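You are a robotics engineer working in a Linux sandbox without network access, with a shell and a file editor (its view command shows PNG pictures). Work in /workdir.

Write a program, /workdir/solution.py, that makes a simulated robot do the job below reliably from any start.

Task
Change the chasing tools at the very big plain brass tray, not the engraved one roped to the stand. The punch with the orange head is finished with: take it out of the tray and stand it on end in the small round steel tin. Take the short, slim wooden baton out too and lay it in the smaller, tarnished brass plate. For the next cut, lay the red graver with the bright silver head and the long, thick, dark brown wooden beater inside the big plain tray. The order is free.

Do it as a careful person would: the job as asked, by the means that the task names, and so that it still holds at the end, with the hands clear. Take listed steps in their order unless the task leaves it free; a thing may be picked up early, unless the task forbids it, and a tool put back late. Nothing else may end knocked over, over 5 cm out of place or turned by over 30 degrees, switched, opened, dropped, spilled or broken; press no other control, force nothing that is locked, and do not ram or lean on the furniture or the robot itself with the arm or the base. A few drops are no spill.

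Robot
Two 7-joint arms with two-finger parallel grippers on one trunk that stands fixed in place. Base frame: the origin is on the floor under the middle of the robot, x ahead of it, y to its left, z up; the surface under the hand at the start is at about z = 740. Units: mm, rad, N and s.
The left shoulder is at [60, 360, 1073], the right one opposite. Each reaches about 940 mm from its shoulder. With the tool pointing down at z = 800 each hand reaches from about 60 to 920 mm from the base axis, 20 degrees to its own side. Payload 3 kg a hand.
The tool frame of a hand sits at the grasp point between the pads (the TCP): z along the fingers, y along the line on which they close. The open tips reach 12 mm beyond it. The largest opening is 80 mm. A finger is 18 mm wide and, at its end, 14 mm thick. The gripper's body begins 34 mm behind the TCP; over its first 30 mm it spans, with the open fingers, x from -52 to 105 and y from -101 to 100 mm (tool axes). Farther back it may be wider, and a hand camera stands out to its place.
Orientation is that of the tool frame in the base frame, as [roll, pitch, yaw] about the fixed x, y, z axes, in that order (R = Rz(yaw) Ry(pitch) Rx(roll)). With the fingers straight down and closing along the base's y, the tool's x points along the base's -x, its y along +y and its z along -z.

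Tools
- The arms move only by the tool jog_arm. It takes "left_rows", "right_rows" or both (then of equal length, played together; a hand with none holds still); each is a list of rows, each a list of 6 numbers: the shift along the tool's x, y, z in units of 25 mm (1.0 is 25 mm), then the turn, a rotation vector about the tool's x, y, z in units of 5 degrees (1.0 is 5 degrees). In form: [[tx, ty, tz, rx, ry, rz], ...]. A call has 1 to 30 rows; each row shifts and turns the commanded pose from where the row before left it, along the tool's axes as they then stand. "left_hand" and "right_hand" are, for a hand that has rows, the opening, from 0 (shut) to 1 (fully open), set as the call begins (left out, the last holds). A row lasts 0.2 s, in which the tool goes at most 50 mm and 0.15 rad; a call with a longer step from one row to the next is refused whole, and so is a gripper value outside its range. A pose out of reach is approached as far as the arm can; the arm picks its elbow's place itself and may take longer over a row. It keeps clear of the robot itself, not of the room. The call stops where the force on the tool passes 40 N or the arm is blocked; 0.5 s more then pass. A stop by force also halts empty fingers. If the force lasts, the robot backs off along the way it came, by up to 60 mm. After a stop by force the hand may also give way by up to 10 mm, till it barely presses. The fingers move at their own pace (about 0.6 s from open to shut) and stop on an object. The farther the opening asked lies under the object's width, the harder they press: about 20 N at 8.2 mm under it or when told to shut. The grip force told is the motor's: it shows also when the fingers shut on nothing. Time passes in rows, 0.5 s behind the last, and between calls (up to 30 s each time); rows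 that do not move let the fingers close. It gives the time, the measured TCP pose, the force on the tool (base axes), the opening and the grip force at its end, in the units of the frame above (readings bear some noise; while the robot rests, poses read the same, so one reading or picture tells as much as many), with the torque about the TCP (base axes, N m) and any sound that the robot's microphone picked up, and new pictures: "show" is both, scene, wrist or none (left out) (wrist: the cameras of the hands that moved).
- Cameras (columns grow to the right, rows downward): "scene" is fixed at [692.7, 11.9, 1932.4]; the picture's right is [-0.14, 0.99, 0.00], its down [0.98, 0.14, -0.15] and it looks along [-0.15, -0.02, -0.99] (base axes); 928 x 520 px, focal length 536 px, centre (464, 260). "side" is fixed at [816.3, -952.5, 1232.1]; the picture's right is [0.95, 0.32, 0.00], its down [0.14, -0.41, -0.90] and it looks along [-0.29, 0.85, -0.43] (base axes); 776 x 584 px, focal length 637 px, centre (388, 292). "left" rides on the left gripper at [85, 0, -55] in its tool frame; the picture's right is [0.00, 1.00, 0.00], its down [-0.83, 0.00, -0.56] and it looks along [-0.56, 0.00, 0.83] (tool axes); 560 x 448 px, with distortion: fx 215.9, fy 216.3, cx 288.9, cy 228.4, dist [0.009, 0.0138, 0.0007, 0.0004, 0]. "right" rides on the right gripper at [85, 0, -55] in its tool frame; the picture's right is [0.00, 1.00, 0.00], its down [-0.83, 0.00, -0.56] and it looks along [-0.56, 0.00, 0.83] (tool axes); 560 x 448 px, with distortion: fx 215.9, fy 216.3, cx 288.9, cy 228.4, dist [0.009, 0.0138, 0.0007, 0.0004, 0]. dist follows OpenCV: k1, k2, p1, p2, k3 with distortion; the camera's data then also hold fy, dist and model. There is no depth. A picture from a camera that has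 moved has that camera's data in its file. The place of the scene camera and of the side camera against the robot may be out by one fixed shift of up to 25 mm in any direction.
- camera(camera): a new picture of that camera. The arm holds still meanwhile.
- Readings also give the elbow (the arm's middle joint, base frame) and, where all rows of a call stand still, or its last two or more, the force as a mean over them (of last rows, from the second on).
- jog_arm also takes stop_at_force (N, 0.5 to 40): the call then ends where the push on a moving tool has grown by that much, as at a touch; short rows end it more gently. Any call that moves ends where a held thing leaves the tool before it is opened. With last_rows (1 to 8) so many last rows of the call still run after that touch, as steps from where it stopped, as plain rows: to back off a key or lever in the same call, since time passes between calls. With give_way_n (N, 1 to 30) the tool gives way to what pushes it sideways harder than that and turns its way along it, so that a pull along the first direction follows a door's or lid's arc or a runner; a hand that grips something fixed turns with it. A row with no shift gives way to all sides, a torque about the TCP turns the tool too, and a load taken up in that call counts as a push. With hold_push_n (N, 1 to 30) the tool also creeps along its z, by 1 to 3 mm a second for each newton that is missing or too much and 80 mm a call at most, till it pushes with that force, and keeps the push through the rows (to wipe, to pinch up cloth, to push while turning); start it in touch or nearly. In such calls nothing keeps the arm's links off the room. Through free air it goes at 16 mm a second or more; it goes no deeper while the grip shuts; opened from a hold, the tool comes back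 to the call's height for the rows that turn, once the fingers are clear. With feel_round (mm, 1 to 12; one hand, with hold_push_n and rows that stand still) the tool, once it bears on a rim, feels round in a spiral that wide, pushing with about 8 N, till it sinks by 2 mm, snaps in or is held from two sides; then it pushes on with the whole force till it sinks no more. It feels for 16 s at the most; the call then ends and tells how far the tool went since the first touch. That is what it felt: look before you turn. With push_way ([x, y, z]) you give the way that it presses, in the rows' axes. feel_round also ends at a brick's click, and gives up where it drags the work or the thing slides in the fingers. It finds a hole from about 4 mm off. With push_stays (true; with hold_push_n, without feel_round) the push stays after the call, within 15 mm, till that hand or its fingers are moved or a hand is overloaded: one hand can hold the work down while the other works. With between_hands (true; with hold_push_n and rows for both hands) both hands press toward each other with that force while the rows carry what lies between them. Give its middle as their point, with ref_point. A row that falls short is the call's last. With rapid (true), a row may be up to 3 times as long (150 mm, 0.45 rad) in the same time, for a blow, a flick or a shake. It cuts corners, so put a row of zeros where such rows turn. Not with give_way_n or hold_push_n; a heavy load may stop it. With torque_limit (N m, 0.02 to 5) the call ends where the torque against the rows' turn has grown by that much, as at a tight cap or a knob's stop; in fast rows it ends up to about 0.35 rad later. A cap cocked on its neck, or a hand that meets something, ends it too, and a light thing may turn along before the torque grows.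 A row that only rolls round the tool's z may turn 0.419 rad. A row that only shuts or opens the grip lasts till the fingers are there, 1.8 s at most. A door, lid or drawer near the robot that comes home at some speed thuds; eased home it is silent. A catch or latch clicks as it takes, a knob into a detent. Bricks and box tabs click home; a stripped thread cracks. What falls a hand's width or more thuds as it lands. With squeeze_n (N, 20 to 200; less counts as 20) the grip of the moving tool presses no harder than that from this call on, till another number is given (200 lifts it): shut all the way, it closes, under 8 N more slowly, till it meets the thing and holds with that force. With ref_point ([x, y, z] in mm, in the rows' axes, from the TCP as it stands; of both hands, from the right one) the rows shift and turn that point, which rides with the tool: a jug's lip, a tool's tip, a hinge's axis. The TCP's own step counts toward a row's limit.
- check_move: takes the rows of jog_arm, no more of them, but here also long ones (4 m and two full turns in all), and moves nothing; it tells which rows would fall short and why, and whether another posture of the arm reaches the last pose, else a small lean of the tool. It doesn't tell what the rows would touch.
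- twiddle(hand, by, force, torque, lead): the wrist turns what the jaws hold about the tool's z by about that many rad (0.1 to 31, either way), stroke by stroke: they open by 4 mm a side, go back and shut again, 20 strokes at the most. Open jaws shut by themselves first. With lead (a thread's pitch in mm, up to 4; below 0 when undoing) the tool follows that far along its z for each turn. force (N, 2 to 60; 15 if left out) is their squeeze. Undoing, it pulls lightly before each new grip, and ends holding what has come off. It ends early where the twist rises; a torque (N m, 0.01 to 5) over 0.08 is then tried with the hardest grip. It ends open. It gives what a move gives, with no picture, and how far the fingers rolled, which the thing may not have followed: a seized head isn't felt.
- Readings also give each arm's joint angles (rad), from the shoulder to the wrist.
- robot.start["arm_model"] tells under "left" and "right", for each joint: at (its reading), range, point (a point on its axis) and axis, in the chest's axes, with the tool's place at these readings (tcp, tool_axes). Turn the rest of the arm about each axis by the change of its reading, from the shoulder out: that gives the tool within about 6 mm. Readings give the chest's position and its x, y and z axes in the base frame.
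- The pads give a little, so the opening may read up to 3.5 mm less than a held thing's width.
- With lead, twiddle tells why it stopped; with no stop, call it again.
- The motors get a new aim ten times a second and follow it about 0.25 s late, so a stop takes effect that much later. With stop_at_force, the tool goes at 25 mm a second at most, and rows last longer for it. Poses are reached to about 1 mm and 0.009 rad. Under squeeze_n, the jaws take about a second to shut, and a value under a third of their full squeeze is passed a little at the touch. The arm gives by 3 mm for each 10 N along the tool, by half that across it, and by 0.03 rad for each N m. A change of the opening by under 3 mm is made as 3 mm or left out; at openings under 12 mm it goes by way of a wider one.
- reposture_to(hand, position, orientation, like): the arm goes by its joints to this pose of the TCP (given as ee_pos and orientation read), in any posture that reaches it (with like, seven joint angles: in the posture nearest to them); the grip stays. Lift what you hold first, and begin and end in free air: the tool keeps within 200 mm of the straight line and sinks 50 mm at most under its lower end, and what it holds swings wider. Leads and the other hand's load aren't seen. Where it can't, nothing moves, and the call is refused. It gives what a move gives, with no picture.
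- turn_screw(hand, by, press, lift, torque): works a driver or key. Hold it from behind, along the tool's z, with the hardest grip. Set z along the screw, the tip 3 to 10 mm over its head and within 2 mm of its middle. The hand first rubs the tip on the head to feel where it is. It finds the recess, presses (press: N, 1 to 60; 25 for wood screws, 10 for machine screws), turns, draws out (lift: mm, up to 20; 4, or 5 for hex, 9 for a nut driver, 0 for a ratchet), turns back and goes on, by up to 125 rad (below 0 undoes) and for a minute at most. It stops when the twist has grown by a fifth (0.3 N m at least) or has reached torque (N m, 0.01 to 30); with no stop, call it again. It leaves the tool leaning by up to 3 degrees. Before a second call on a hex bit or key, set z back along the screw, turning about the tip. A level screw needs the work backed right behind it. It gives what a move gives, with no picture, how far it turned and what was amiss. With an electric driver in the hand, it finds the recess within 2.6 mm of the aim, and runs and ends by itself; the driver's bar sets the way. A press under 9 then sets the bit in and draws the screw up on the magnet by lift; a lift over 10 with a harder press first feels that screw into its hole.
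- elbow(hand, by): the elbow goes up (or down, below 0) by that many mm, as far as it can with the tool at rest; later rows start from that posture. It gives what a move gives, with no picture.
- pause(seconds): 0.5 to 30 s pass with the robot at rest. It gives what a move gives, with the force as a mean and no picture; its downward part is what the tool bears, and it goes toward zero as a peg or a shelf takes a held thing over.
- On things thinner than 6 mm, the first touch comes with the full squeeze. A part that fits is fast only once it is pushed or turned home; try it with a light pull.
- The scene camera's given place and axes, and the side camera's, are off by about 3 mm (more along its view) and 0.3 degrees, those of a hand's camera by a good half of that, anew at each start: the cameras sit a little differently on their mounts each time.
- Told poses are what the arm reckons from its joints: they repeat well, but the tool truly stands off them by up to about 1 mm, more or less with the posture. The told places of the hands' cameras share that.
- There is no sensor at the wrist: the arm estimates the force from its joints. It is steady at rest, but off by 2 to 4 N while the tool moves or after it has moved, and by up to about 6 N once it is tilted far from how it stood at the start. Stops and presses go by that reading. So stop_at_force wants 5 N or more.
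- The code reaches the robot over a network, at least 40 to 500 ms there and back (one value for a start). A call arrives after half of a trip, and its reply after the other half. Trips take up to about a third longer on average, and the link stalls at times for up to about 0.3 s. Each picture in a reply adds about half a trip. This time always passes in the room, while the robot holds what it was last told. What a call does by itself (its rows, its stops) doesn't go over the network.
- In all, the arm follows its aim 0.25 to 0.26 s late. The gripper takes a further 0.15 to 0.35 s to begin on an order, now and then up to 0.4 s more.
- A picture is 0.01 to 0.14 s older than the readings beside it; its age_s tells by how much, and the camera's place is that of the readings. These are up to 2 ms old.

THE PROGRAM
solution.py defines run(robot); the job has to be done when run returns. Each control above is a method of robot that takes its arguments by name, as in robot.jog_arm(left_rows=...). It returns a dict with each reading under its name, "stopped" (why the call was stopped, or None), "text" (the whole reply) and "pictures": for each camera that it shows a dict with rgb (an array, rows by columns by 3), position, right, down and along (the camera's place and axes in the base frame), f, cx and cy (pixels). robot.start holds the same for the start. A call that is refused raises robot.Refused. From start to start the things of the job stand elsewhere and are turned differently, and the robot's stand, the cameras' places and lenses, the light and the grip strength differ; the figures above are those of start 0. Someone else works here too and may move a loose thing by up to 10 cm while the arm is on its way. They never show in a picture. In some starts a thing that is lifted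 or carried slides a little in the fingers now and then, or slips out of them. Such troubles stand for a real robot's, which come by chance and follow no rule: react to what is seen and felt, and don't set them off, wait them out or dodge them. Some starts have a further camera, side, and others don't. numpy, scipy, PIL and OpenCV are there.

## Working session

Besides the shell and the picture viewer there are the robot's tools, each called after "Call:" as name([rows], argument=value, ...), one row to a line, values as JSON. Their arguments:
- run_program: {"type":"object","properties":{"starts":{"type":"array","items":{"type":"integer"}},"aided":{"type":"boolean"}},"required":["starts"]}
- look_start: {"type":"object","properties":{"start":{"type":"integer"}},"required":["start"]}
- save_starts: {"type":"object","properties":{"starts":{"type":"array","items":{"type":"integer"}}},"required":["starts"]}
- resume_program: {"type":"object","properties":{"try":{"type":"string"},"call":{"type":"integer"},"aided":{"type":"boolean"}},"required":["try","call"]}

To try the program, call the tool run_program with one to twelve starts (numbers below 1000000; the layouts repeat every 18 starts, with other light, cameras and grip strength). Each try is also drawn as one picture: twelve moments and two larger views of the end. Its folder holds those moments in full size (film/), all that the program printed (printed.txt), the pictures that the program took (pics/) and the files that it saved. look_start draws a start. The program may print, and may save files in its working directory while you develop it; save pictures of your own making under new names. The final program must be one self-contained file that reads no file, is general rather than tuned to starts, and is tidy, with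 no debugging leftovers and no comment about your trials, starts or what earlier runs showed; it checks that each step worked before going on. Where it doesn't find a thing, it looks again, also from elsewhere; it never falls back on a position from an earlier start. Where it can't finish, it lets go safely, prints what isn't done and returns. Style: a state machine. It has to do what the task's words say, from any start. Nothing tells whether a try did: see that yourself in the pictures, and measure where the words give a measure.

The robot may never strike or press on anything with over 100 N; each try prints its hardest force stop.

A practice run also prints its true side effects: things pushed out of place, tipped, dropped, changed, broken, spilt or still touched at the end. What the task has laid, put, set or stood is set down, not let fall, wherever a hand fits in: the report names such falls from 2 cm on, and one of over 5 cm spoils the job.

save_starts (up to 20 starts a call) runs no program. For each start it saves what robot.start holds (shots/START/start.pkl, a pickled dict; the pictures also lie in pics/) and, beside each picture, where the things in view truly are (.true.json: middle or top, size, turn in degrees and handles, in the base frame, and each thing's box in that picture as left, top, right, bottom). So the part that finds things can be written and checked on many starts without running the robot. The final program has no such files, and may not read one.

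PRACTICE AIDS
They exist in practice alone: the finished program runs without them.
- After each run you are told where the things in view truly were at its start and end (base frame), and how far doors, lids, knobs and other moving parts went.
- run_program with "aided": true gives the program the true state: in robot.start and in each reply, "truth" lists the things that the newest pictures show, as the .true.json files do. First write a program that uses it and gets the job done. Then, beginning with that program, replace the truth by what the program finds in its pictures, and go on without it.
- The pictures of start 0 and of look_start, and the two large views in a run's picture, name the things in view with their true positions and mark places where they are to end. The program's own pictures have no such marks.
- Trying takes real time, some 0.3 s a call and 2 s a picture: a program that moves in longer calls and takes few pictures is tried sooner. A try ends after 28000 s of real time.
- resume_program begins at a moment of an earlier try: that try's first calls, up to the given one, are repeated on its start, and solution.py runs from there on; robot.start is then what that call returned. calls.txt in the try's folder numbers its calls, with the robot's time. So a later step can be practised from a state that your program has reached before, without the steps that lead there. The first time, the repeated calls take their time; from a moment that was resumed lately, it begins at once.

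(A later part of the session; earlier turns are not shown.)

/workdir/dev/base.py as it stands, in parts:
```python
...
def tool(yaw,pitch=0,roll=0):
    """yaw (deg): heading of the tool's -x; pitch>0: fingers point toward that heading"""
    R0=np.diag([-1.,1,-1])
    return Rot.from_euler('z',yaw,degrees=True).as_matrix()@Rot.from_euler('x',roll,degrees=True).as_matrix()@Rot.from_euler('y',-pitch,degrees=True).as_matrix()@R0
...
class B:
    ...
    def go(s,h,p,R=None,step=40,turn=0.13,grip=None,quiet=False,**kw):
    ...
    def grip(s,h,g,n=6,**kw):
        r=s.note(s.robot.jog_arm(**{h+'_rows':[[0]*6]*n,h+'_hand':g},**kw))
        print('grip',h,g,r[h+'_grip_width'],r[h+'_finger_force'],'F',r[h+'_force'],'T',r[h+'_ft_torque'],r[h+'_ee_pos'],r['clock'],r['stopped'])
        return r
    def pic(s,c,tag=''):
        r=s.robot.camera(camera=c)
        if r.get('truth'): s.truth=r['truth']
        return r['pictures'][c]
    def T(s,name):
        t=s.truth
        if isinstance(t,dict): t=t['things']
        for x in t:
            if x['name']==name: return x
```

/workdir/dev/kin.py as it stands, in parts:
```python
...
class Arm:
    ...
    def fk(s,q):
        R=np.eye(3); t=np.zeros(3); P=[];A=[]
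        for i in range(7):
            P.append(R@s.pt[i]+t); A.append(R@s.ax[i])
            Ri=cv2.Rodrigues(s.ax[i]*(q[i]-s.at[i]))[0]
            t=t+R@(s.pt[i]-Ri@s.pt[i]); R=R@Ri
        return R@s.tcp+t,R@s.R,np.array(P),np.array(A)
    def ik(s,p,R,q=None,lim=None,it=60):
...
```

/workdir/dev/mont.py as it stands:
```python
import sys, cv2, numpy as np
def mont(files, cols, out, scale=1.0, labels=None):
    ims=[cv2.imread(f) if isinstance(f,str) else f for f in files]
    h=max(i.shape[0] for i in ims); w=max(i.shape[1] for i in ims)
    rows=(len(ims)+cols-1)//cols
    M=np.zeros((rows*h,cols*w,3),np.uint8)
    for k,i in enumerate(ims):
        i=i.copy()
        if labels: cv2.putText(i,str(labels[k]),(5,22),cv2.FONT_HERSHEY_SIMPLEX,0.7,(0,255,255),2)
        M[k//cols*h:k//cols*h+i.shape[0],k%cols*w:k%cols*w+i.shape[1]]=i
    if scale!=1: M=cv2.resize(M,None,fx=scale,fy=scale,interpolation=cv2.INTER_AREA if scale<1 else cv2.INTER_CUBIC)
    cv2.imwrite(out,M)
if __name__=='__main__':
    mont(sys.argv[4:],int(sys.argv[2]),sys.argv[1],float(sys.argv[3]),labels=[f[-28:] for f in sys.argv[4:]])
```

Call:
run_program(starts=[6], aided=true)

```text
start 6: the program ran to its end; ended at 114 s after 61 calls; force stops 0; side effects: none; picture: runs/004_start6/film.png
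truly, at the start (base frame, mm): orange-headed punch middle [438.0, 240.0, 751.0], turned -90.0 degrees; punch tin middle [482.0, -115.0, 775.0], turned -15.0 degrees; short wooden baton middle [510.0, 130.0, 760.0], turned 0.0 degrees; tarnished brass plate middle [438.0, -391.0, 751.0], turned -170.0 degrees; red graver middle [380.0, -129.0, 745.0], turned 0.0 degrees; big blank tray middle [514.0, 240.0, 775.0], turned -90.0 degrees; dark wooden beater middle [776.0, -39.0, 766.0], turned 35.0 degrees; black-headed punch middle [802.0, -156.0, 744.0], turned 70.0 degrees; black footed tray middle [796.0, -445.0, 799.0], turned 0.0 degrees; black footed tray middle [797.0, -442.0, 782.0], turned -45.0 degrees; black footed tray middle [798.0, -440.0, 765.0], turned -90.0 degrees; power bank middle [661.0, 536.0, 749.0], turned -180.0 degrees; power bank plug middle [711.0, 536.0, 749.0], turned -178.0 degrees
truly, at the end (base frame, mm): orange-headed punch middle [438.0, 240.0, 751.0], turned -90.0 degrees; punch tin middle [482.0, -115.0, 775.0], turned -15.0 degrees; short wooden baton middle [510.0, 130.0, 760.0], turned 0.0 degrees; tarnished brass plate middle [438.0, -391.0, 751.0], turned -170.0 degrees; red graver middle [380.0, -129.0, 745.0], turned 0.0 degrees; big blank tray middle [514.0, 240.0, 775.0], turned -90.0 degrees; dark wooden beater middle [779.0, -40.0, 766.0], turned 35.0 degrees; black-headed punch middle [802.0, -156.0, 744.0], turned 70.0 degrees; grey buffing rag middle [981.0, -256.0, 748.0], its own corners [[953.0, -239.0, 741.0], [867.0, -400.0, 750.0], [934.0, -220.0, 744.0], [959.0, -114.0, 747.0]], 88% lying open; black footed tray middle [797.0, -442.0, 782.0], turned -45.0 degrees; black footed tray middle [796.0, -445.0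, 799.0], turned 0.0 degrees; black footed tray middle [798.0, -440.0, 765.0], turned -90.0 degrees; power bank middle [661.0, 536.0, 749.0], turned -180.0 degrees; cream plastic dish middle [603.0, 623.0, 753.0], turned -90.0 degrees; phone clamp jaw middle [692.0, 667.0, 817.0], slid to -0.1 (shut 0.0, open 18.0); power bank plug middle [711.0, 536.0, 749.0], turned -178.0 degrees
truly, parts that move: phone clamp jaw slides from 0 (shut) to 18 (open) mm: -0.1 at the start, -0.1 to -0.1 on the way, -0.1 at the end
2.43 -56.21 762.  ] err [-0.03 -0.79  0.9 ] rot err 0.003 F [3.9, 1.0, 1.2] T [-0.19, 0.44, 0.23] w 44.4 t 55.8 None q [0.316, 1.089, 0.145, 1.171, -0.162, 0.89, -0.126]
grip right 1 80.1 0.1 F [2.5, 1.3, 2.2] T [-0.04, 0.29, 0.04] [752.3, -57.0, 762.0] 58.2 None
== s -50
grip right 0 43.8 29.1 F [2.4, -0.9, 0.7] T [0.23, 0.3, -0.05] [737.2, -68.5, 762.0] 66.5 None
go right [737.04 -68.68 802.  ] err [-0.54  0.48  0.  ] rot err 0.003 F [2.4, -1.6, -7.7] T [0.18, 0.38, 0.08] w 43.8 t 68.4 None q [0.295, 0.937, 0.15, 1.346, -0.157, 0.867, -0.124]
   pause F [1.5, -0.1, -6.2] T [0.21, 0.35, 0.06] [736.6, -68.3, 802.2] [3.14, 0.002, -2.531] 43.8 29.3
    {'name': 'dark wooden beater', 'centre': [778.0, -40.0, 798.0], 'size': [333.0, 60.0, 40.0], 'yaw': 35.0, 'tilt': 11, 'foot_top_z': [746.0, 850.0]}
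    {'name': 'dark wooden beater', 'centre': [778.0, -40.0, 798.0], 'size': [333.0, 60.0, 40.0], 'yaw': 35.0, 'tilt': 11, 'foot_top_z': [746.0, 850.0]}
    {'name': 'dark wooden beater', 'centre': [779.0, -40.0, 797.0], 'size': [333.0, 60.0, 40.0], 'yaw': 34.0, 'tilt': 11, 'foot_top_z': [746.0, 849.0]}
go right [737.04 -68.68 762.  ] err [0.96 0.18 0.3 ] rot err 0.005 F [4.1, 0.3, -4.2] T [0.0, 0.57, 0.0] w 43.8 t 82.9 None q [0.3, 1.021, 0.141, 1.304, -0.162, 0.826, -0.127]
grip right 1 79.4 0.0 F [3.2, 0.0, -0.7] T [0.06, 0.46, 0.0] [737.8, -68.7, 762.3] 85.2 None
== s -80
grip right 0 42.3 28.9 F [3.7, 1.0, 0.9] T [0.18, 0.32, -0.01] [714.1, -86.3, 762.8] 93.7 None
go right [713.47 -85.89 802.  ] err [-0.67  0.29 -0.6 ] rot err 0.004 F [2.3, 0.9, -5.1] T [-0.02, 0.55, 0.37] w 42.3 t 95.6 None q [0.274, 0.85, 0.15, 1.511, -0.159, 0.794, -0.129]
   pause F [1.7, 0.5, -4.3] T [-0.01, 0.4, 0.24] [712.8, -85.7, 801.5] [-3.141, -0.002, -2.531] 42.3 28.3
    {'name': 'dark wooden beater', 'centre': [779.0, -40.0, 793.0], 'size': [333.0, 60.0, 40.0], 'yaw': 35.0, 'tilt': 9, 'foot_top_z': [746.0, 840.0]}
    {'name': 'dark wooden beater', 'centre': [779.0, -41.0, 793.0], 'size': [333.0, 60.0, 40.0], 'yaw': 34.0, 'tilt': 9, 'foot_top_z': [746.0, 840.0]}
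    {'name': 'dark wooden beater', 'centre': [779.0, -42.0, 793.0], 'size': [333.0, 60.0, 40.0], 'yaw': 34.0, 'tilt': 9, 'foot_top_z': [746.0, 839.0]}
go right [713.47 -85.89 762.  ] err [0.53 0.89 0.9 ] rot err 0.002 F [3.1, -0.9, -1.4] T [0.16, 0.44, 0.02] w 42.3 t 110.3 None q [0.283, 0.929, 0.14, 1.478, -0.166, 0.745, -0.124]
grip right 1 80.1 0.1 F [3.5, -0.2, 0.6] T [0.04, 0.6, 0.09] [713.9, -85.0, 762.8] 112.5 None
```

```bash
cd /workdir; cut -c1-200 runs/004_start6/printed.txt | head -22
```

```text
go left [ 450.  450. 1080.] err [ 0.1  0.5 -0.6] rot err 0.005 F [0.5, -1.0, 0.7] T [0.1, 0.22, -0.09] w 80.1 t 2.1 None q [-0.112, -0.463, -0.108, 2.517, -0.051, 1.084, -0.187]
== s -10
grip right 0 45.8 29.4 F [1.3, -0.5, -1.1] T [0.15, 0.2, 0.07] [767.5, -44.9, 760.1] 11.2 None
go right [767.81 -44.74 802.  ] err [-0.41  0.24  0.5 ] rot err 0.003 F [2.0, 0.6, -6.7] T [-0.11, 0.49, -0.02] w 45.8 t 13.3 None q [0.326, 1.098, 0.155, 1.042, -0.164, 1.014, -0.127]
   pause F [1.3, -0.1, -5.9] T [0.06, 0.5, 0.07] [767.4, -44.6, 802.5] [3.141, -0.002, -2.529] 45.5 28.9
    {'name': 'dark wooden beater', 'centre': [779.0, -37.0, 807.0], 'size': [333.0, 60.0, 40.0], 'yaw': 35.0, 'tilt': 15, 'foot_top_z': [746.0, 869.0]}
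    {'name': 'dark wooden beater', 'centre': [779.0, -37.0, 807.0], 'size': [333.0, 60.0, 40.0], 'yaw': 35.0, 'tilt': 15, 'foot_top_z': [746.0, 868.0]}
    {'name': 'dark wooden beater', 'centre': [779.0, -37.0, 806.0], 'size': [333.0, 60.0, 40.0], 'yaw': 34.0, 'tilt': 14, 'foot_top_z': [746.0, 867.0]}
go right [767.81 -44.74 762.  ] err [ 0.29 -0.26  0.3 ] rot err 0.005 F [2.1, -1.6, -4.9] T [0.21, 0.37, -0.07] w 45.8 t 28.4 None q [0.333, 1.182, 0.148, 0.995, -0.166, 0.974, -0.133]
grip right 1 79.4 0.0 F [2.6, -1.4, -2.2] T [0.15, 0.34, 0.04] [768.1, -45.0, 762.0] 30.6 None
== s -30
grip right 0 44.4 28.8 F [2.1, -1.3, -0.7] T [0.22, 0.2, 0.02] [752.5, -56.2, 762.7] 38.5 None
go right [752.43 -56.21 802.  ] err [ 0.17 -0.49 -0.5 ] rot err 0.005 F [3.2, 0.0, -4.4] T [0.01, 0.61, -0.21] w 44.4 t 40.3 None q [0.311, 1.012, 0.152, 1.206, -0.161, 0.934, -0.119]
   pause F [3.6, 0.1, -3.0] T [0.01, 0.33, -0.09] [752.6, -56.2, 801.8] [-3.142, 0.001, -2.536] 44.4 29.1
    {'name': 'dark wooden beater', 'centre': [779.0, -38.0, 800.0], 'size': [333.0, 60.0, 40.0], 'yaw': 34.0, 'tilt': 12, 'foot_top_z': [746.0, 855.0]}
    {'name': 'dark wooden beater', 'centre': [779.0, -38.0, 800.0], 'size': [333.0, 60.0, 40.0], 'yaw': 34.0, 'tilt': 12, 'foot_top_z': [746.0, 855.0]}
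    {'name': 'dark wooden beater', 'centre': [778.0, -38.0, 800.0], 'size': [333.0, 60.0, 40.0], 'yaw': 35.0, 'tilt': 12, 'foot_top_z': [746.0, 854.0]}
go right [752.43 -56.21 762.  ] err [-0.03 -0.79  0.9 ] rot err 0.003 F [3.9, 1.0, 1.2] T [-0.19, 0.44, 0.23] w 44.4 t 55.8 None q [0.316, 1.089, 0.145, 1.171, -0.162, 0.89, -0.126]
grip right 1 80.1 0.1 F [2.5, 1.3, 2.2] T [-0.04, 0.29, 0.04] [752.3, -57.0, 762.0] 58.2 None
== s -50
grip right 0 43.8 29.1 F [2.4, -0.9, 0.7] T [0.23, 0.3, -0.05] [737.2, -68.5, 762.0] 66.5 None
go right [737.04 -68.68 802.  ] err [-0.54  0.48  0.  ] rot err 0.003 F [2.4, -1.6, -7.7] T [0.18, 0.38, 0.08] w 43.8 t 68.4 None q [0.295, 0.937, 0.15, 1.346, -0.157, 0.867, -0.124]
```

```bash
cd /workdir; cat > dev/e4.py <<'E'
def run(robot):
    b=B(robot)
    def show(n):
        b.pic('side'); t=b.T(n); print('   ',t)
    def probe(h,x,y,z0,z1,R):
        b.go(h,[x,y,z0],R,quiet=True)
        r=b.go(h,[x,y,z1],R,step=2.5,quiet=True,stop_at_force=6)
        print('probe',x,y,r[h+'_ee_pos'],r[h+'_force'],str(r['stopped'])[:200],r['clock'])
        b.go(h,[x,y,z0],R,quiet=True)
    b.go('right',[450,-400,1080],tool(0),grip=0)
    probe('right',640,-250,775,735,tool(0))
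    probe('right',438,-391,775,735,tool(0))
    for r_,z in ((85,775),(95,785),(105,790)): probe('right',438,-391-r_,z,735,tool(90))
    b.go('right',[450,-400,1080],tool(0))
    c=np.array([514,240])
    b.go('left',[514,280,900],tool(90),grip=0)
    for r_,z in ((40,775),(120,780),(140,785),(155,790),(170,800),(185,815),(200,830),(212,835)): probe('left',514,240+r_,z,735,tool(90))
    b.go('left',[514,400,900],tool(0))
    b.go('left',[404,240,850],tool(0),grip=0.5)
    b.go('left',[404,240,756],tool(0),step=20)
    b.grip('left',0); b.pic('left')
    b.go('left',[440,240,880],tool(0),step=15); show('orange-headed punch'); b.pic('left')
    for w in (7,10,13):
        b.grip('left',w/80,n=8); show('orange-headed punch'); b.pic('left')
E
cat dev/base.py dev/e4.py > solution.py
```

```text
(no output)
```

Call:
run_program(starts=[6], aided=true)

```text
start 6: the program ran to its end; ended at 117 s after 59 calls; force stops 3, the hardest at 40 N; side effects: none; picture: runs/005_start6/film.png
truly, at the start (base frame, mm): orange-headed punch middle [438.0, 240.0, 751.0], turned -90.0 degrees; punch tin middle [482.0, -115.0, 775.0], turned -15.0 degrees; short wooden baton middle [510.0, 130.0, 760.0], turned 0.0 degrees; tarnished brass plate middle [438.0, -391.0, 751.0], turned -170.0 degrees; red graver middle [380.0, -129.0, 745.0], turned 0.0 degrees; big blank tray middle [514.0, 240.0, 775.0], turned -90.0 degrees; dark wooden beater middle [776.0, -39.0, 766.0], turned 35.0 degrees; black-headed punch middle [802.0, -156.0, 744.0], turned 70.0 degrees; black footed tray middle [796.0, -445.0, 799.0], turned 0.0 degrees; black footed tray middle [797.0, -442.0, 782.0], turned -45.0 degrees; black footed tray middle [798.0, -440.0, 765.0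], turned -90.0 degrees; power bank middle [661.0, 536.0, 749.0], turned -180.0 degrees; power bank plug middle [711.0, 536.0, 749.0], turned -178.0 degrees
truly, at the end (base frame, mm): orange-headed punch middle [473.0, 239.0, 753.0], turned -91.0 degrees; punch tin middle [482.0, -115.0, 775.0], turned -15.0 degrees; short wooden baton middle [510.0, 130.0, 760.0], turned 0.0 degrees; tarnished brass plate middle [438.0, -391.0, 751.0], turned -170.0 degrees; red graver middle [380.0, -129.0, 745.0], turned 0.0 degrees; big blank tray middle [514.0, 240.0, 775.0], turned -90.0 degrees; dark wooden beater middle [776.0, -39.0, 766.0], turned 35.0 degrees; power bank middle [661.0, 536.0, 749.0], turned -180.0 degrees; power bank plug middle [711.0, 536.0, 749.0], turned -178.0 degrees; cream plastic dish middle [603.0, 623.0, 753.0], turned -90.0 degrees; black footed tray middle [796.0, -445.0, 799.0], turned 0.0 degrees
truly, parts that move: phone clamp jaw slides from 0 (shut) to 18 (open) mm: -0.1 at the start, -0.1 to -0.1 on the way, -0.1 at the end
1, 779.6] [-1.2, 0.0, 1.5] stopped in row 17 (left hand): the force on the tool changed by as much as was asked; the commanded pose now lies on the row's line, as far along as the tool got 76.4
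probe 514 440 [514.9, 439.4, 807.0] [-1.2, 0.4, 1.4] stopped in row 12 (left hand): the force on the tool changed by as much as was asked; the commanded pose now lies on the row's line, as far along as the tool got 82.0
probe 514 452 [513.3, 452.1, 815.8] [0.1, 0.3, 2.5] stopped in row 10 (left hand): the force on the tool changed by as much as was asked; the commanded pose now lies on the row's line, as far along as the tool got 87.4
go left [514. 400. 900.] err [ 1.1  0.9 -0.2] rot err 0.005 F [-0.6, 0.7, -1.0] T [-0.07, 0.04, -0.09] w 0.0 t 92.1 None q [-0.209, 0.033, 0.12, 2.539, -0.007, 0.572, -0.089]
go left [404. 240. 850.] err [ 0.2 -1.2 -0.2] rot err 0.009 F [0.6, 1.6, 0.1] T [0.0, 0.17, -0.07] w 39.9 t 94.3 None q [0.007, -0.037, 0.339, 2.838, 0.014, 0.337, 0.34]
go left [404. 240. 756.] err [-0.1  1.2  2.1] rot err 0.004 F [-0.8, -0.4, 0.8] T [-0.03, -0.09, -0.08] w 39.9 t 96.5 stopped in row 5 (left hand): the force on the tool passed its limit at 40 N (the readings are from after the stop); the commanded pose is now the measured one q [0.183, 0.333, 0.052, 2.765, -0.41, 0.044, 0.639]
grip left 0 12.9 28.5 F [-1.1, -0.3, 0.8] T [-0.05, -0.07, -0.08] [403.8, 241.0, 758.1] 99.5 None
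go left [440. 240. 880.] err [ 0.4 -0.6 -0.7] rot err 0.010 F [-1.4, -0.6, -1.1] T [0.0, 0.05, -0.03] w 12.9 t 103.0 None q [-0.059, -0.056, 0.375, 2.726, 0.049, 0.476, 0.269]
    {'name': 'orange-headed punch', 'centre': [475.0, 239.0, 872.0], 'size': [14.0, 14.0, 86.0], 'yaw': -91.0, 'tilt': 88, 'foot_top_z': [864.0, 880.0]}
grip left 0.0875 12.9 29.0 F [-1.5, -0.6, -0.7] T [0.0, 0.03, -0.03] [440.4, 239.5, 879.4] 106.9 None
    {'name': 'orange-headed punch', 'centre': [475.0, 239.0, 872.0], 'size': [14.0, 14.0, 86.0], 'yaw': -91.0, 'tilt': 88, 'foot_top_z': [864.0, 880.0]}
grip left 0.125 12.9 12.2 F [-1.5, -0.6, -0.6] T [0.01, 0.04, -0.02] [440.4, 239.5, 879.2] 111.0 None
    {'name': 'orange-headed punch', 'centre': [475.0, 239.0, 872.0], 'size': [14.0, 14.0, 86.0], 'yaw': -91.0, 'tilt': 88, 'foot_top_z': [863.0, 880.0]}
grip left 0.1625 12.9 0.1 F [-1.4, -0.5, -0.2] T [0.01, 0.05, -0.03] [440.4, 239.5, 879.1] 115.2 None
    {'name': 'orange-headed punch', 'centre': [473.0, 239.0, 753.0], 'size': [14.0, 14.0, 86.0], 'yaw': -91.0, 'tilt': 89, 'foot_top_z': [745.0, 761.0]}
```

```bash
cd /workdir; cut -c1-330 runs/005_start6/printed.txt; ls runs/005_start6/pics | grep png
```

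```text
go right [ 450. -400. 1080.] err [ 0.2 -0.7  0.2] rot err 0.009 F [4.1, 0.7, -1.7] T [-0.13, 0.65, 0.07] w 0.0 t 2.2 None q [0.014, -0.492, -0.112, 2.539, -0.052, 1.087, -0.065]
probe 640 -250 [639.5, -251.2, 752.2] [0.9, -1.8, -0.8] stopped in row 11 (right hand): the force on the tool changed by as much as was asked; the commanded pose now lies on the row's line, as far along as the tool got 8.3
probe 438 -391 [437.4, -391.1, 760.2] [2.5, -1.0, -0.4] stopped in row 9 (right hand): the force on the tool passed its limit at 40 N (the readings are from after the stop); the commanded pose is now the measured one 14.4
probe 438 -476 [438.7, -475.4, 759.2] [0.7, -1.0, 0.9] stopped in row 9 (right hand): the force on the tool passed its limit at 40 N (the readings are from after the stop); the commanded pose is now the measured one 21.8
probe 438 -486 [438.3, -485.5, 759.4] [3.4, 0.4, 0.0] stopped in row 12 (right hand): the force on the tool changed by as much as was asked; the commanded pose now lies on the row's line, as far along as the tool got 27.6
probe 438 -496 [439.0, -495.8, 770.9] [2.8, -0.4, 0.3] stopped in row 10 (right hand): the force on the tool changed by as much as was asked; the commanded pose now lies on the row's line, as far along as the tool got 32.9
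go right [ 450. -400. 1080.] err [ 0.5 -1.3  0.1] rot err 0.007 F [2.5, -1.0, -0.9] T [0.02, 0.48, 0.16] w 0.0 t 37.6 None q [-0.81, -0.609, 0.634, 2.522, 0.382, 1.157, -0.421]
go left [514. 280. 900.] err [ 0.3  0.2 -0.4] rot err 0.006 F [0.2, 1.1, 2.3] T [-0.2, 0.14, -0.06] w 0.0 t 41.3 None q [0.051, 0.045, 0.122, 2.524, -0.01, 0.578, 1.756]
probe 514 280 [513.8, 279.5, 761.7] [-0.3, 0.7, 1.6] stopped in row 7 (left hand): the force on the tool changed by as much as was asked; the commanded pose now lies on the row's line, as far along as the tool got 45.5
probe 514 360 [515.1, 359.7, 762.1] [0.0, 0.7, 2.9] stopped in row 10 (left hand): the force on the tool changed by as much as was asked; the commanded pose now lies on the row's line, as far along as the tool got 51.1
probe 514 380 [513.4, 379.9, 761.5] [0.8, 0.2, 2.8] stopped in row 11 (left hand): the force on the tool changed by as much as was asked; the commanded pose now lies on the row's line, as far along as the tool got 56.8
probe 514 395 [514.1, 395.2, 762.5] [-0.6, -0.3, 1.3] stopped in row 14 (left hand): the force on the tool changed by as much as was asked; the commanded pose now lies on the row's line, as far along as the tool got 63.1
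probe 514 410 [513.8, 409.8, 767.5] [-0.6, -0.4, 1.7] stopped in row 15 (left hand): the force on the tool changed by as much as was asked; the commanded pose now lies on the row's line, as far along as the tool got 69.7
probe 514 425 [513.8, 425.1, 779.6] [-1.2, 0.0, 1.5] stopped in row 17 (left hand): the force on the tool changed by as much as was asked; the commanded pose now lies on the row's line, as far along as the tool got 76.4
probe 514 440 [514.9, 439.4, 807.0] [-1.2, 0.4, 1.4] stopped in row 12 (left hand): the force on the tool changed by as much as was asked; the commanded pose now lies on the row's line, as far along as the tool got 82.0
probe 514 452 [513.3, 452.1, 815.8] [0.1, 0.3, 2.5] stopped in row 10 (left hand): the force on the tool changed by as much as was asked; the commanded pose now lies on the row's line, as far along as the tool got 87.4
go left [514. 400. 900.] err [ 1.1  0.9 -0.2] rot err 0.005 F [-0.6, 0.7, -1.0] T [-0.07, 0.04, -0.09] w 0.0 t 92.1 None q [-0.209, 0.033, 0.12, 2.539, -0.007, 0.572, -0.089]
go left [404. 240. 850.] err [ 0.2 -1.2 -0.2] rot err 0.009 F [0.6, 1.6, 0.1] T [0.0, 0.17, -0.07] w 39.9 t 94.3 None q [0.007, -0.037, 0.339, 2.838, 0.014, 0.337, 0.34]
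go left [404. 240. 756.] err [-0.1  1.2  2.1] rot err 0.004 F [-0.8, -0.4, 0.8] T [-0.03, -0.09, -0.08] w 39.9 t 96.5 stopped in row 5 (left hand): the force on the tool passed its limit at 40 N (the readings are from after the stop); the commanded pose is now the measured one q [0.183, 0.333, 0.052, 2.765, -0.41, 0.044, 0.639]
grip left 0 12.9 28.5 F [-1.1, -0.3, 0.8] T [-0.05, -0.07, -0.08] [403.8, 241.0, 758.1] 99.5 None
go left [440. 240. 880.] err [ 0.4 -0.6 -0.7] rot err 0.010 F [-1.4, -0.6, -1.1] T [0.0, 0.05, -0.03] w 12.9 t 103.0 None q [-0.059, -0.056, 0.375, 2.726, 0.049, 0.476, 0.269]
    {'name': 'orange-headed punch', 'centre': [475.0, 239.0, 872.0], 'size': [14.0, 14.0, 86.0], 'yaw': -91.0, 'tilt': 88, 'foot_top_z': [864.0, 880.0]}
grip left 0.0875 12.9 29.0 F [-1.5, -0.6, -0.7] T [0.0, 0.03, -0.03] [440.4, 239.5, 879.4] 106.9 None
    {'name': 'orange-headed punch', 'centre': [475.0, 239.0, 872.0], 'size': [14.0, 14.0, 86.0], 'yaw': -91.0, 'tilt': 88, 'foot_top_z': [864.0, 880.0]}
grip left 0.125 12.9 12.2 F [-1.5, -0.6, -0.6] T [0.01, 0.04, -0.02] [440.4, 239.5, 879.2] 111.0 None
    {'name': 'orange-headed punch', 'centre': [475.0, 239.0, 872.0], 'size': [14.0, 14.0, 86.0], 'yaw': -91.0, 'tilt': 88, 'foot_top_z': [863.0, 880.0]}
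grip left 0.1625 12.9 0.1 F [-1.4, -0.5, -0.2] T [0.01, 0.05, -0.03] [440.4, 239.5, 879.1] 115.2 None
    {'name': 'orange-headed punch', 'centre': [473.0, 239.0, 753.0], 'size': [14.0, 14.0, 86.0], 'yaw': -91.0, 'tilt': 89, 'foot_top_z': [745.0, 761.0]}
000_left.png
000_right.png
000_scene.png
000_side.png
064_left.png
066_side.png
067_left.png
070_side.png
071_left.png
073_side.png
074_left.png
077_side.png
078_left.png
```

```bash
cd /workdir; cat > dev/k2.py <<'E'
import sys; sys.path.insert(0,'dev')
from kin import *
d=pickle.load(open('shots/0/start.pkl','rb'))
arms={h:Arm(d['arm_model'][h]) for h in ('left','right')}
rng=np.random.default_rng(0)
def best(h,p,R):
    a=arms[h]; out=None
    for m in (0.5,0.35,0.2,0.08):
        lim=a.lim+[m,-m]; lim[3]=[0.55,3.0]
        for k in range(6):
            q0=np.array([0.2,0.3,0.1,2.2,0,0.6,0.0])+(rng.normal(size=7)*[.5,.2,.5,.2,.6,.2,1.5] if k else 0)
            q,e=a.ik(np.array(p,float),R,np.clip(q0,lim[:,0],lim[:,1]),lim)
            if e==0:
                el=a.fk(q)[2][3]
                if out is None or el[2]>out[2]: out=(m,q,el[2])
        if out: return out
for p in ((404,240,762),(404,340,762),(454,390,762),(504,290,762)):
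    for h in arms:
        for pitch in (-25,-35):
            print('pick',p,h,pitch,best(h,p,tool(180,pitch)))
for p in ((459,-63,820),(516,99,820),(657,-80,820),(507,-179,820)):
    for h in arms:
        for yaw in range(-135,136,45):
            print('tin',p,h,yaw,best(h,p,tool(yaw,50)))
E
time python3 dev/k2.py
```

```text
pick (404, 240, 762) left -25 (0.5, array([-0.58,  0.45,  0.72,  2.66, -2.36,  0.44, -0.77]), np.float64(1330.355451434188))
pick (404, 240, 762) left -35 (0.2, array([ 0.21,  0.31,  0.12,  2.68, -2.66,  0.49, -0.18]), np.float64(1348.4705613274955))
pick (404, 240, 762) right -25 (0.5, array([ 1.13,  0.84, -0.05,  1.68, -0.74,  0.53, -1.41]), np.float64(1221.6379718064788))
pick (404, 240, 762) right -35 (0.5, array([ 0.91,  0.87,  0.24,  1.66, -1.28,  0.74, -1.05]), np.float64(1215.0305888793923))
pick (404, 340, 762) left -25 (0.35, array([-1.19,  0.59,  0.91,  2.71, -2.51,  0.46, -1.1 ]), np.float64(1308.4145130127051))
pick (404, 340, 762) left -35 (0.08, array([-1.3 ,  0.65,  0.98,  2.78, -2.78,  0.64, -0.93]), np.float64(1296.0215297331179))
pick (404, 340, 762) right -25 (0.5, array([ 1.06,  1.12,  0.17,  1.16, -0.78,  0.83, -1.49]), np.float64(1136.444247496783))
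pick (404, 340, 762) right -35 (0.5, array([ 1.41,  1.13, -0.32,  1.22, -0.49,  0.68, -1.48]), np.float64(1135.2775004959394))
pick (454, 390, 762) left -25 (0.5, array([ 1.12,  0.66, -0.89,  2.59,  2.36,  0.46,  1.24]), np.float64(1290.4690729733236))
pick (454, 390, 762) left -35 (0.2, array([ 1.22,  0.73, -0.97,  2.65,  2.66,  0.62,  1.04]), np.float64(1276.2105888755668))
pick (454, 390, 762) right -25 None
pick (454, 390, 762) right -35 None
pick (504, 290, 762) left -25 (0.5, array([-0.37,  0.51,  0.38,  2.38, -2.36,  0.21, -0.88]), np.float64(1312.2000405153049))
pick (504, 290, 762) left -35 (0.35, array([-1.02,  0.78,  0.94,  2.52, -2.51,  0.63, -1.08]), np.float64(1263.5872135432387))
pick (504, 290, 762) right -25 (0.5, array([ 1.14,  1.12, -0.18,  1.2 , -0.37,  0.65, -1.79]), np.float64(1138.6511566869635))
pick (504, 290, 762) right -35 (0.5, array([ 1.01,  1.1 ,  0.03,  1.22, -0.93,  0.7 , -1.42]), np.float64(1141.879067287048))
tin (459, -63, 820) left -135 (0.5, array([-0.17,  0.87,  0.84,  1.98,  0.33,  0.78, -2.09]), np.float64(1233.91050204341))
tin (459, -63, 820) left -90 (0.5, array([-0.07,  0.71,  0.86,  2.15,  1.66,  0.22, -2.66]), np.float64(1277.5447000892855))
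tin (459, -63, 820) left -45 (0.2, array([ 2.1 ,  1.11, -1.11,  2.24,  2.66,  0.62, -1.71]), np.float64(1179.6995138868365))
tin (459, -63, 820) left 0 (0.5, array([ 2.12,  1.23, -0.97,  2.2 ,  1.22,  0.02,  0.41]), np.float64(1135.472005213938))
tin (459, -63, 820) left 45 (0.35, array([ 2.05,  1.21, -1.1 ,  1.95,  0.28,  0.83,  1.73]), np.float64(1149.239116828074))
tin (459, -63, 820) left 90 (0.08, array([ 0.41,  1.13,  0.85,  1.33, -1.03,  1.93, -3.31]), np.float64(1157.9007439459756))
tin (459, -63, 820) left 135 (0.5, array([ 0.41,  1.19,  0.7 ,  1.06, -0.48,  1.95, -2.85]), np.float64(1131.3536214159772))
tin (459, -63, 820) right -135 (0.5, array([ 0.27,  0.83,  0.48,  1.63, -0.35,  1.67, -3.01]), np.float64(1232.1457428672106))
tin (459, -63, 820) right -90 (0.35, array([-0.05,  1.08,  1.08,  1.81, -1.18,  1.9 , -3.19]), np.float64(1188.0876801007464))
tin (459, -63, 820) right -45 (0.5, array([ 2.15,  1.17, -1.14,  2.34,  0.4 ,  0.56,  1.58]), np.float64(1162.934706222397))
tin (459, -63, 820) right 0 (0.08, array([ 0.61,  0.33,  0.12,  2.46, -2.12,  0.67, -3.57]), np.float64(1345.3097978451788))
tin (459, -63, 820) right 45 None
tin (459, -63, 820) right 90 (0.5, array([ 0.64,  0.36, -0.15,  2.41,  1.74,  0.8 , -2.64]), np.float64(1339.8880120113863))
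tin (459, -63, 820) right 135 (0.5, array([ 0.53,  0.52, -0.13,  2.12,  0.96,  1.18, -2.65]), np.float64(1307.278098801437))
tin (516, 99, 820) left -135 (0.5, array([ 0.29,  0.6 ,  0.01,  1.97,  0.8 ,  1.22, -2.6 ]), np.float64(1287.9814677482545))
tin (516, 99, 820) left -90 (0.5, array([ 0.35,  0.42,  0.  ,  2.3 ,  1.54,  0.8 , -2.58]), np.float64(1327.5384373897775))
tin (516, 99, 820) left -45 (0.2, array([ 0.55,  0.37, -0.05,  2.36,  2.66,  0.5 , -2.88]), np.float64(1337.8794220563973))
tin (516, 99, 820) left 0 (0.35, array([ 1.99,  1.26, -1.07,  2.25,  2.5 ,  0.2 , -0.99]), np.float64(1130.6400496522526))
tin (516, 99, 820) left 45 (0.5, array([-1.19, -1.13,  2.03,  2.32,  0.28,  0.43,  1.58]), np.float64(1175.2720595840788))
tin (516, 99, 820) left 90 (0.35, array([-0.15,  1.13,  1.11,  1.76, -1.31,  1.93, -3.3 ]), np.float64(1174.8865404901737))
tin (516, 99, 820) left 135 (0.5, array([ 0.32,  0.86,  0.34,  1.5 , -0.35,  1.71, -3.15]), np.float64(1219.3071667377199))
tin (516, 99, 820) right -135 None
tin (516, 99, 820) right -90 None
tin (516, 99, 820) right -45 (0.35, array([ 1.85,  1.26, -1.07,  1.69,  0.23,  0.91,  1.73]), np.float64(1131.4479056137302))
tin (516, 99, 820) right 0 (0.5, array([ 1.84,  1.07, -1.02,  2.12, -0.26, -0.04,  1.58]), np.float64(1186.1133627236106))
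tin (516, 99, 820) right 45 (0.2, array([ 1.6 ,  0.83, -0.77,  1.96,  2.66,  0.38, -2.13]), np.float64(1241.1056895742106))
tin (516, 99, 820) right 90 (0.5, array([ 0.19,  0.71,  0.59,  1.97,  1.48,  0.34, -2.4 ]), np.float64(1266.9368443215299))
tin (516, 99, 820) right 135 (0.5, array([ 0.04,  0.93,  0.67,  1.68,  0.41,  0.93, -2.1 ]), np.float64(1210.0177768601627))
tin (657, -80, 820) left -135 (0.5, array([ 0.35,  1.23,  0.18,  0.86,  0.64,  1.44, -2.13]), np.float64(1102.8598964179764))
tin (657, -80, 820) left -90 (0.5, array([ 0.56,  0.85, -0.02,  1.57,  1.39,  0.75, -2.13]), np.float64(1220.8287597469875))
tin (657, -80, 820) left -45 (0.5, array([ 0.82,  0.85, -0.14,  1.54,  2.36,  0.17, -2.33]), np.float64(1220.079904631656))
tin (657, -80, 820) left 0 (0.5, array([ 1.39,  1.09, -0.88,  1.76, -0.49, -0.02,  1.58]), np.float64(1171.7315115982))
tin (657, -80, 820) left 45 (0.35, array([ 1.41,  1.28, -0.92,  1.31,  0.02,  0.92,  1.73]), np.float64(1115.1611363932689))
tin (657, -80, 820) left 90 None
tin (657, -80, 820) left 135 None
tin (657, -80, 820) right -135 None
tin (657, -80, 820) right -90 (0.2, array([ 1.32,  1.51, -1.25,  1.2 ,  0.53,  1.5 ,  1.88]), np.float64(1065.1684585946757))
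tin (657, -80, 820) right -45 (0.5, array([ 1.52,  1.18, -1.03,  1.88,  0.11,  0.5 ,  1.58]), np.float64(1153.0810092841639))
tin (657, -80, 820) right 0 (0.5, array([ 1.51,  1.22, -0.96,  1.81,  2.31,  0.09, -1.06]), np.float64(1136.0109593095276))
tin (657, -80, 820) right 45 (0.5, array([ 0.47,  0.63, -0.01,  1.91,  2.32,  0.35, -2.56]), np.float64(1279.430975258216))
tin (657, -80, 820) right 90 (0.5, array([ 0.04,  0.71,  0.29,  1.84,  1.15,  0.73, -2.27]), np.float64(1259.921302395814))
tin (657, -80, 820) right 135 (0.5, array([-0.04,  1.02,  0.41,  1.31,  0.39,  1.36, -2.27]), np.float64(1175.0344686347216))
tin (507, -179, 820) left -135 (0.5, array([ 0.26,  1.  ,  0.57,  1.49,  0.48,  0.95, -2.04]), np.float64(1186.2231122079788))
tin (507, -179, 820) left -90 (0.5, array([ 0.77,  0.72,  0.07,  1.79,  1.69,  0.52, -2.28]), np.float64(1256.6832309594029))
tin (507, -179, 820) left -45 (0.35, array([ 1.73,  1.05, -0.85,  1.75,  2.51,  0.3 , -1.73]), np.float64(1181.9974318981222))
tin (507, -179, 820) left 0 (0.5, array([-1.34, -1.1 ,  2.2 ,  1.88, -0.24,  0.16,  1.58]), np.float64(1174.5549184827262))
tin (507, -179, 820) left 45 (0.2, array([ 1.67,  1.25, -0.91,  1.32,  0.04,  1.12,  1.88]), np.float64(1124.3445011055235))
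tin (507, -179, 820) left 90 None
tin (507, -179, 820) left 135 None
tin (507, -179, 820) right -135 (0.5, array([ 0.08,  0.76,  0.46,  1.74, -0.47,  1.62, -3.15]), np.float64(1250.8785124977398))
tin (507, -179, 820) right -90 (0.2, array([ 1.76,  1.2 , -1.16,  2.1 ,  0.42,  1.09,  1.88]), np.float64(1156.4335468018571))
tin (507, -179, 820) right -45 (0.5, array([ 1.91,  1.05, -1.11,  2.52,  0.21,  0.22,  1.58]), np.float64(1197.0493052257093))
tin (507, -179, 820) right 0 (0.2, array([-1.11,  1.26,  1.24,  2.65, -2.65,  1.27,  1.88]), np.float64(1142.962874170256))
tin (507, -179, 820) right 45 (0.35, array([ 0.5 ,  0.3 , -0.16,  2.51,  2.47,  0.61, -2.82]), np.float64(1351.591353185075))
tin (507, -179, 820) right 90 (0.5, array([-0.32,  0.42,  0.5 ,  2.4 ,  1.29,  0.7 , -2.6 ]), np.float64(1332.4090133133618))
tin (507, -179, 820) right 135 (0.5, array([ 0.09,  0.54,  0.06,  2.06,  0.68,  1.23, -2.67]), np.float64(1300.741277842956))/workdir/dev/kin.py:26: RuntimeWarning: divide by zero encountered in scalar divide
  q=np.clip(q+dq*min(1,0.3/np.abs(dq).max()),lim[:,0],lim[:,1])

real	0m29.153s
user	0m28.945s
sys	0m0.288s
```

```bash
cd /workdir; cat > dev/rect.py <<'E'
import json, cv2, numpy as np
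def load(png):
    c=json.load(open(png[:-4]+'.json')); c={k:(np.array(v) if isinstance(v,list) else v) for k,v in c.items()}
    c['rgb']=cv2.imread(png)[...,::-1].copy(); return c
def project(c,P):
    X=(P-c['position'])@np.array([c['right'],c['down'],c['along']]).T
    x,y=X[...,0]/X[...,2],X[...,1]/X[...,2]
    if 'dist' in c:
        k1,k2,p1,p2,k3=c['dist']; r2=x*x+y*y; g=1+r2*(k1+r2*(k2+r2*k3))
        x,y=x*g+2*p1*x*y+p2*(r2+2*x*x),y*g+p1*(r2+2*y*y)+2*p2*x*y
    return c['f']*x+c['cx'],c.get('fy',c['f'])*y+c['cy']
def strip(c,cen,yaw,L,W,res,grid=10):
    u=np.array([np.cos(np.radians(yaw)),np.sin(np.radians(yaw)),0]); v=np.array([u[1],-u[0],0])
    a,b=np.meshgrid(np.arange(-L,L,res),np.arange(-W,W,res))
    U,V=project(c,np.array(cen)+a[...,None]*u+b[...,None]*v)
    o=cv2.remap(c['rgb'][...,::-1].copy(),U.astype('f4'),V.astype('f4'),cv2.INTER_CUBIC)
    if grid:
        for t in np.arange(-(L//grid)*grid,L,grid):
            x=int((t+L)/res); cv2.line(o,(x,0),(x,8),(0,255,0),1); cv2.putText(o,'%d'%t,(x-8,20),0,0.35,(0,255,0))
            for s in np.arange(-(W//grid)*grid,W,grid): cv2.circle(o,(x,int((s+W)/res)),1,(0,255,0),-1)
    return o
E
python3 - <<'E'
import sys; sys.path.insert(0,'dev')
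from rect import *
from mont import mont
P='runs/002_start0/pics/'
ims=[strip(load(P+'009_left.png'),(488,240,752),0,60,22,0.15),strip(load(P+'013_left.png'),(488,240,752),0,60,22,0.15),
strip(load(P+'022_right.png'),(430,-129,746),90,60,22,0.15),strip(load(P+'020_right.png'),(430,-129,746),90,60,22,0.15),
strip(load(P+'013_left.png'),(560,130,768),0,120,44,0.3,20),strip(load(P+'016_left.png'),(560,130,768),0,120,44,0.3,20),
strip(load(P+'027_right.png'),(826,-39,772),35,200,73,0.5,20),strip(load(P+'040_scene.png'),(826,-39,772),35,200,73,0.5,20)]
mont(ims,2,'v/a.png')
E
```

```text
(no output)
```

View /workdir/v/a.png

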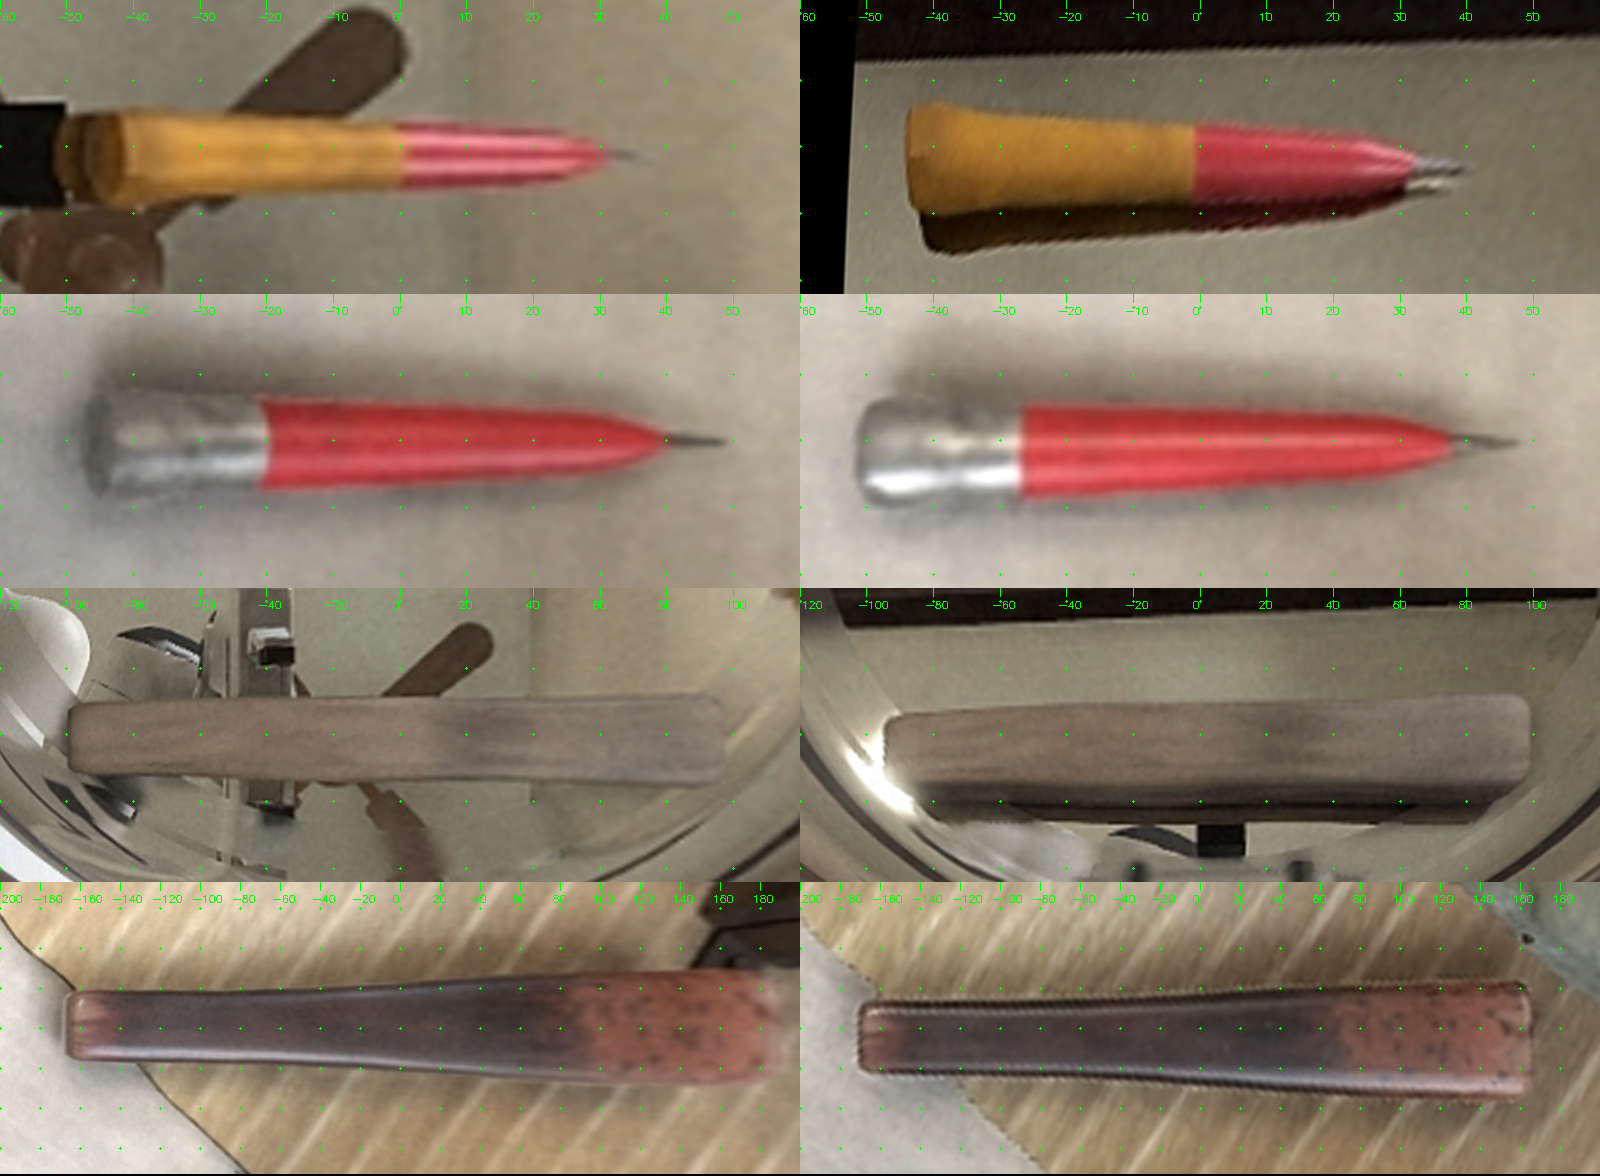

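```bash
cd /workdir; python3 - <<'E'
import sys; sys.path.insert(0,'dev')
from rect import *
from mont import mont
ims=[];lab=[]
for s in (3,8,13,14):
    t={x['name']:x for x in json.load(open(f'shots/{s}/pics/000_scene.true.json'))['things']}
    c=np.array(t['dark wooden beater']['centre'])
    for z in (785,830,875):
        ims.append(strip(load(f'shots/{s}/pics/000_scene.png'),(c[0]+136,c[1]+95,z),0,160,110,0.55,40)); lab.append(f'      {s} z{z}')
mont(ims,3,'v/a.png',labels=lab)
a=cv2.imread('shots/0/pics/000_side.png')[130:400,460:776]; b=cv2.imread('shots/12/pics/000_side.png')[80:350,440:756]; c=cv2.imread('shots/8/pics/000_side.png')[80:350,420:736]
mont([a,b,c],3,'v/b.png',2)
E
```

```text
(no output)
```

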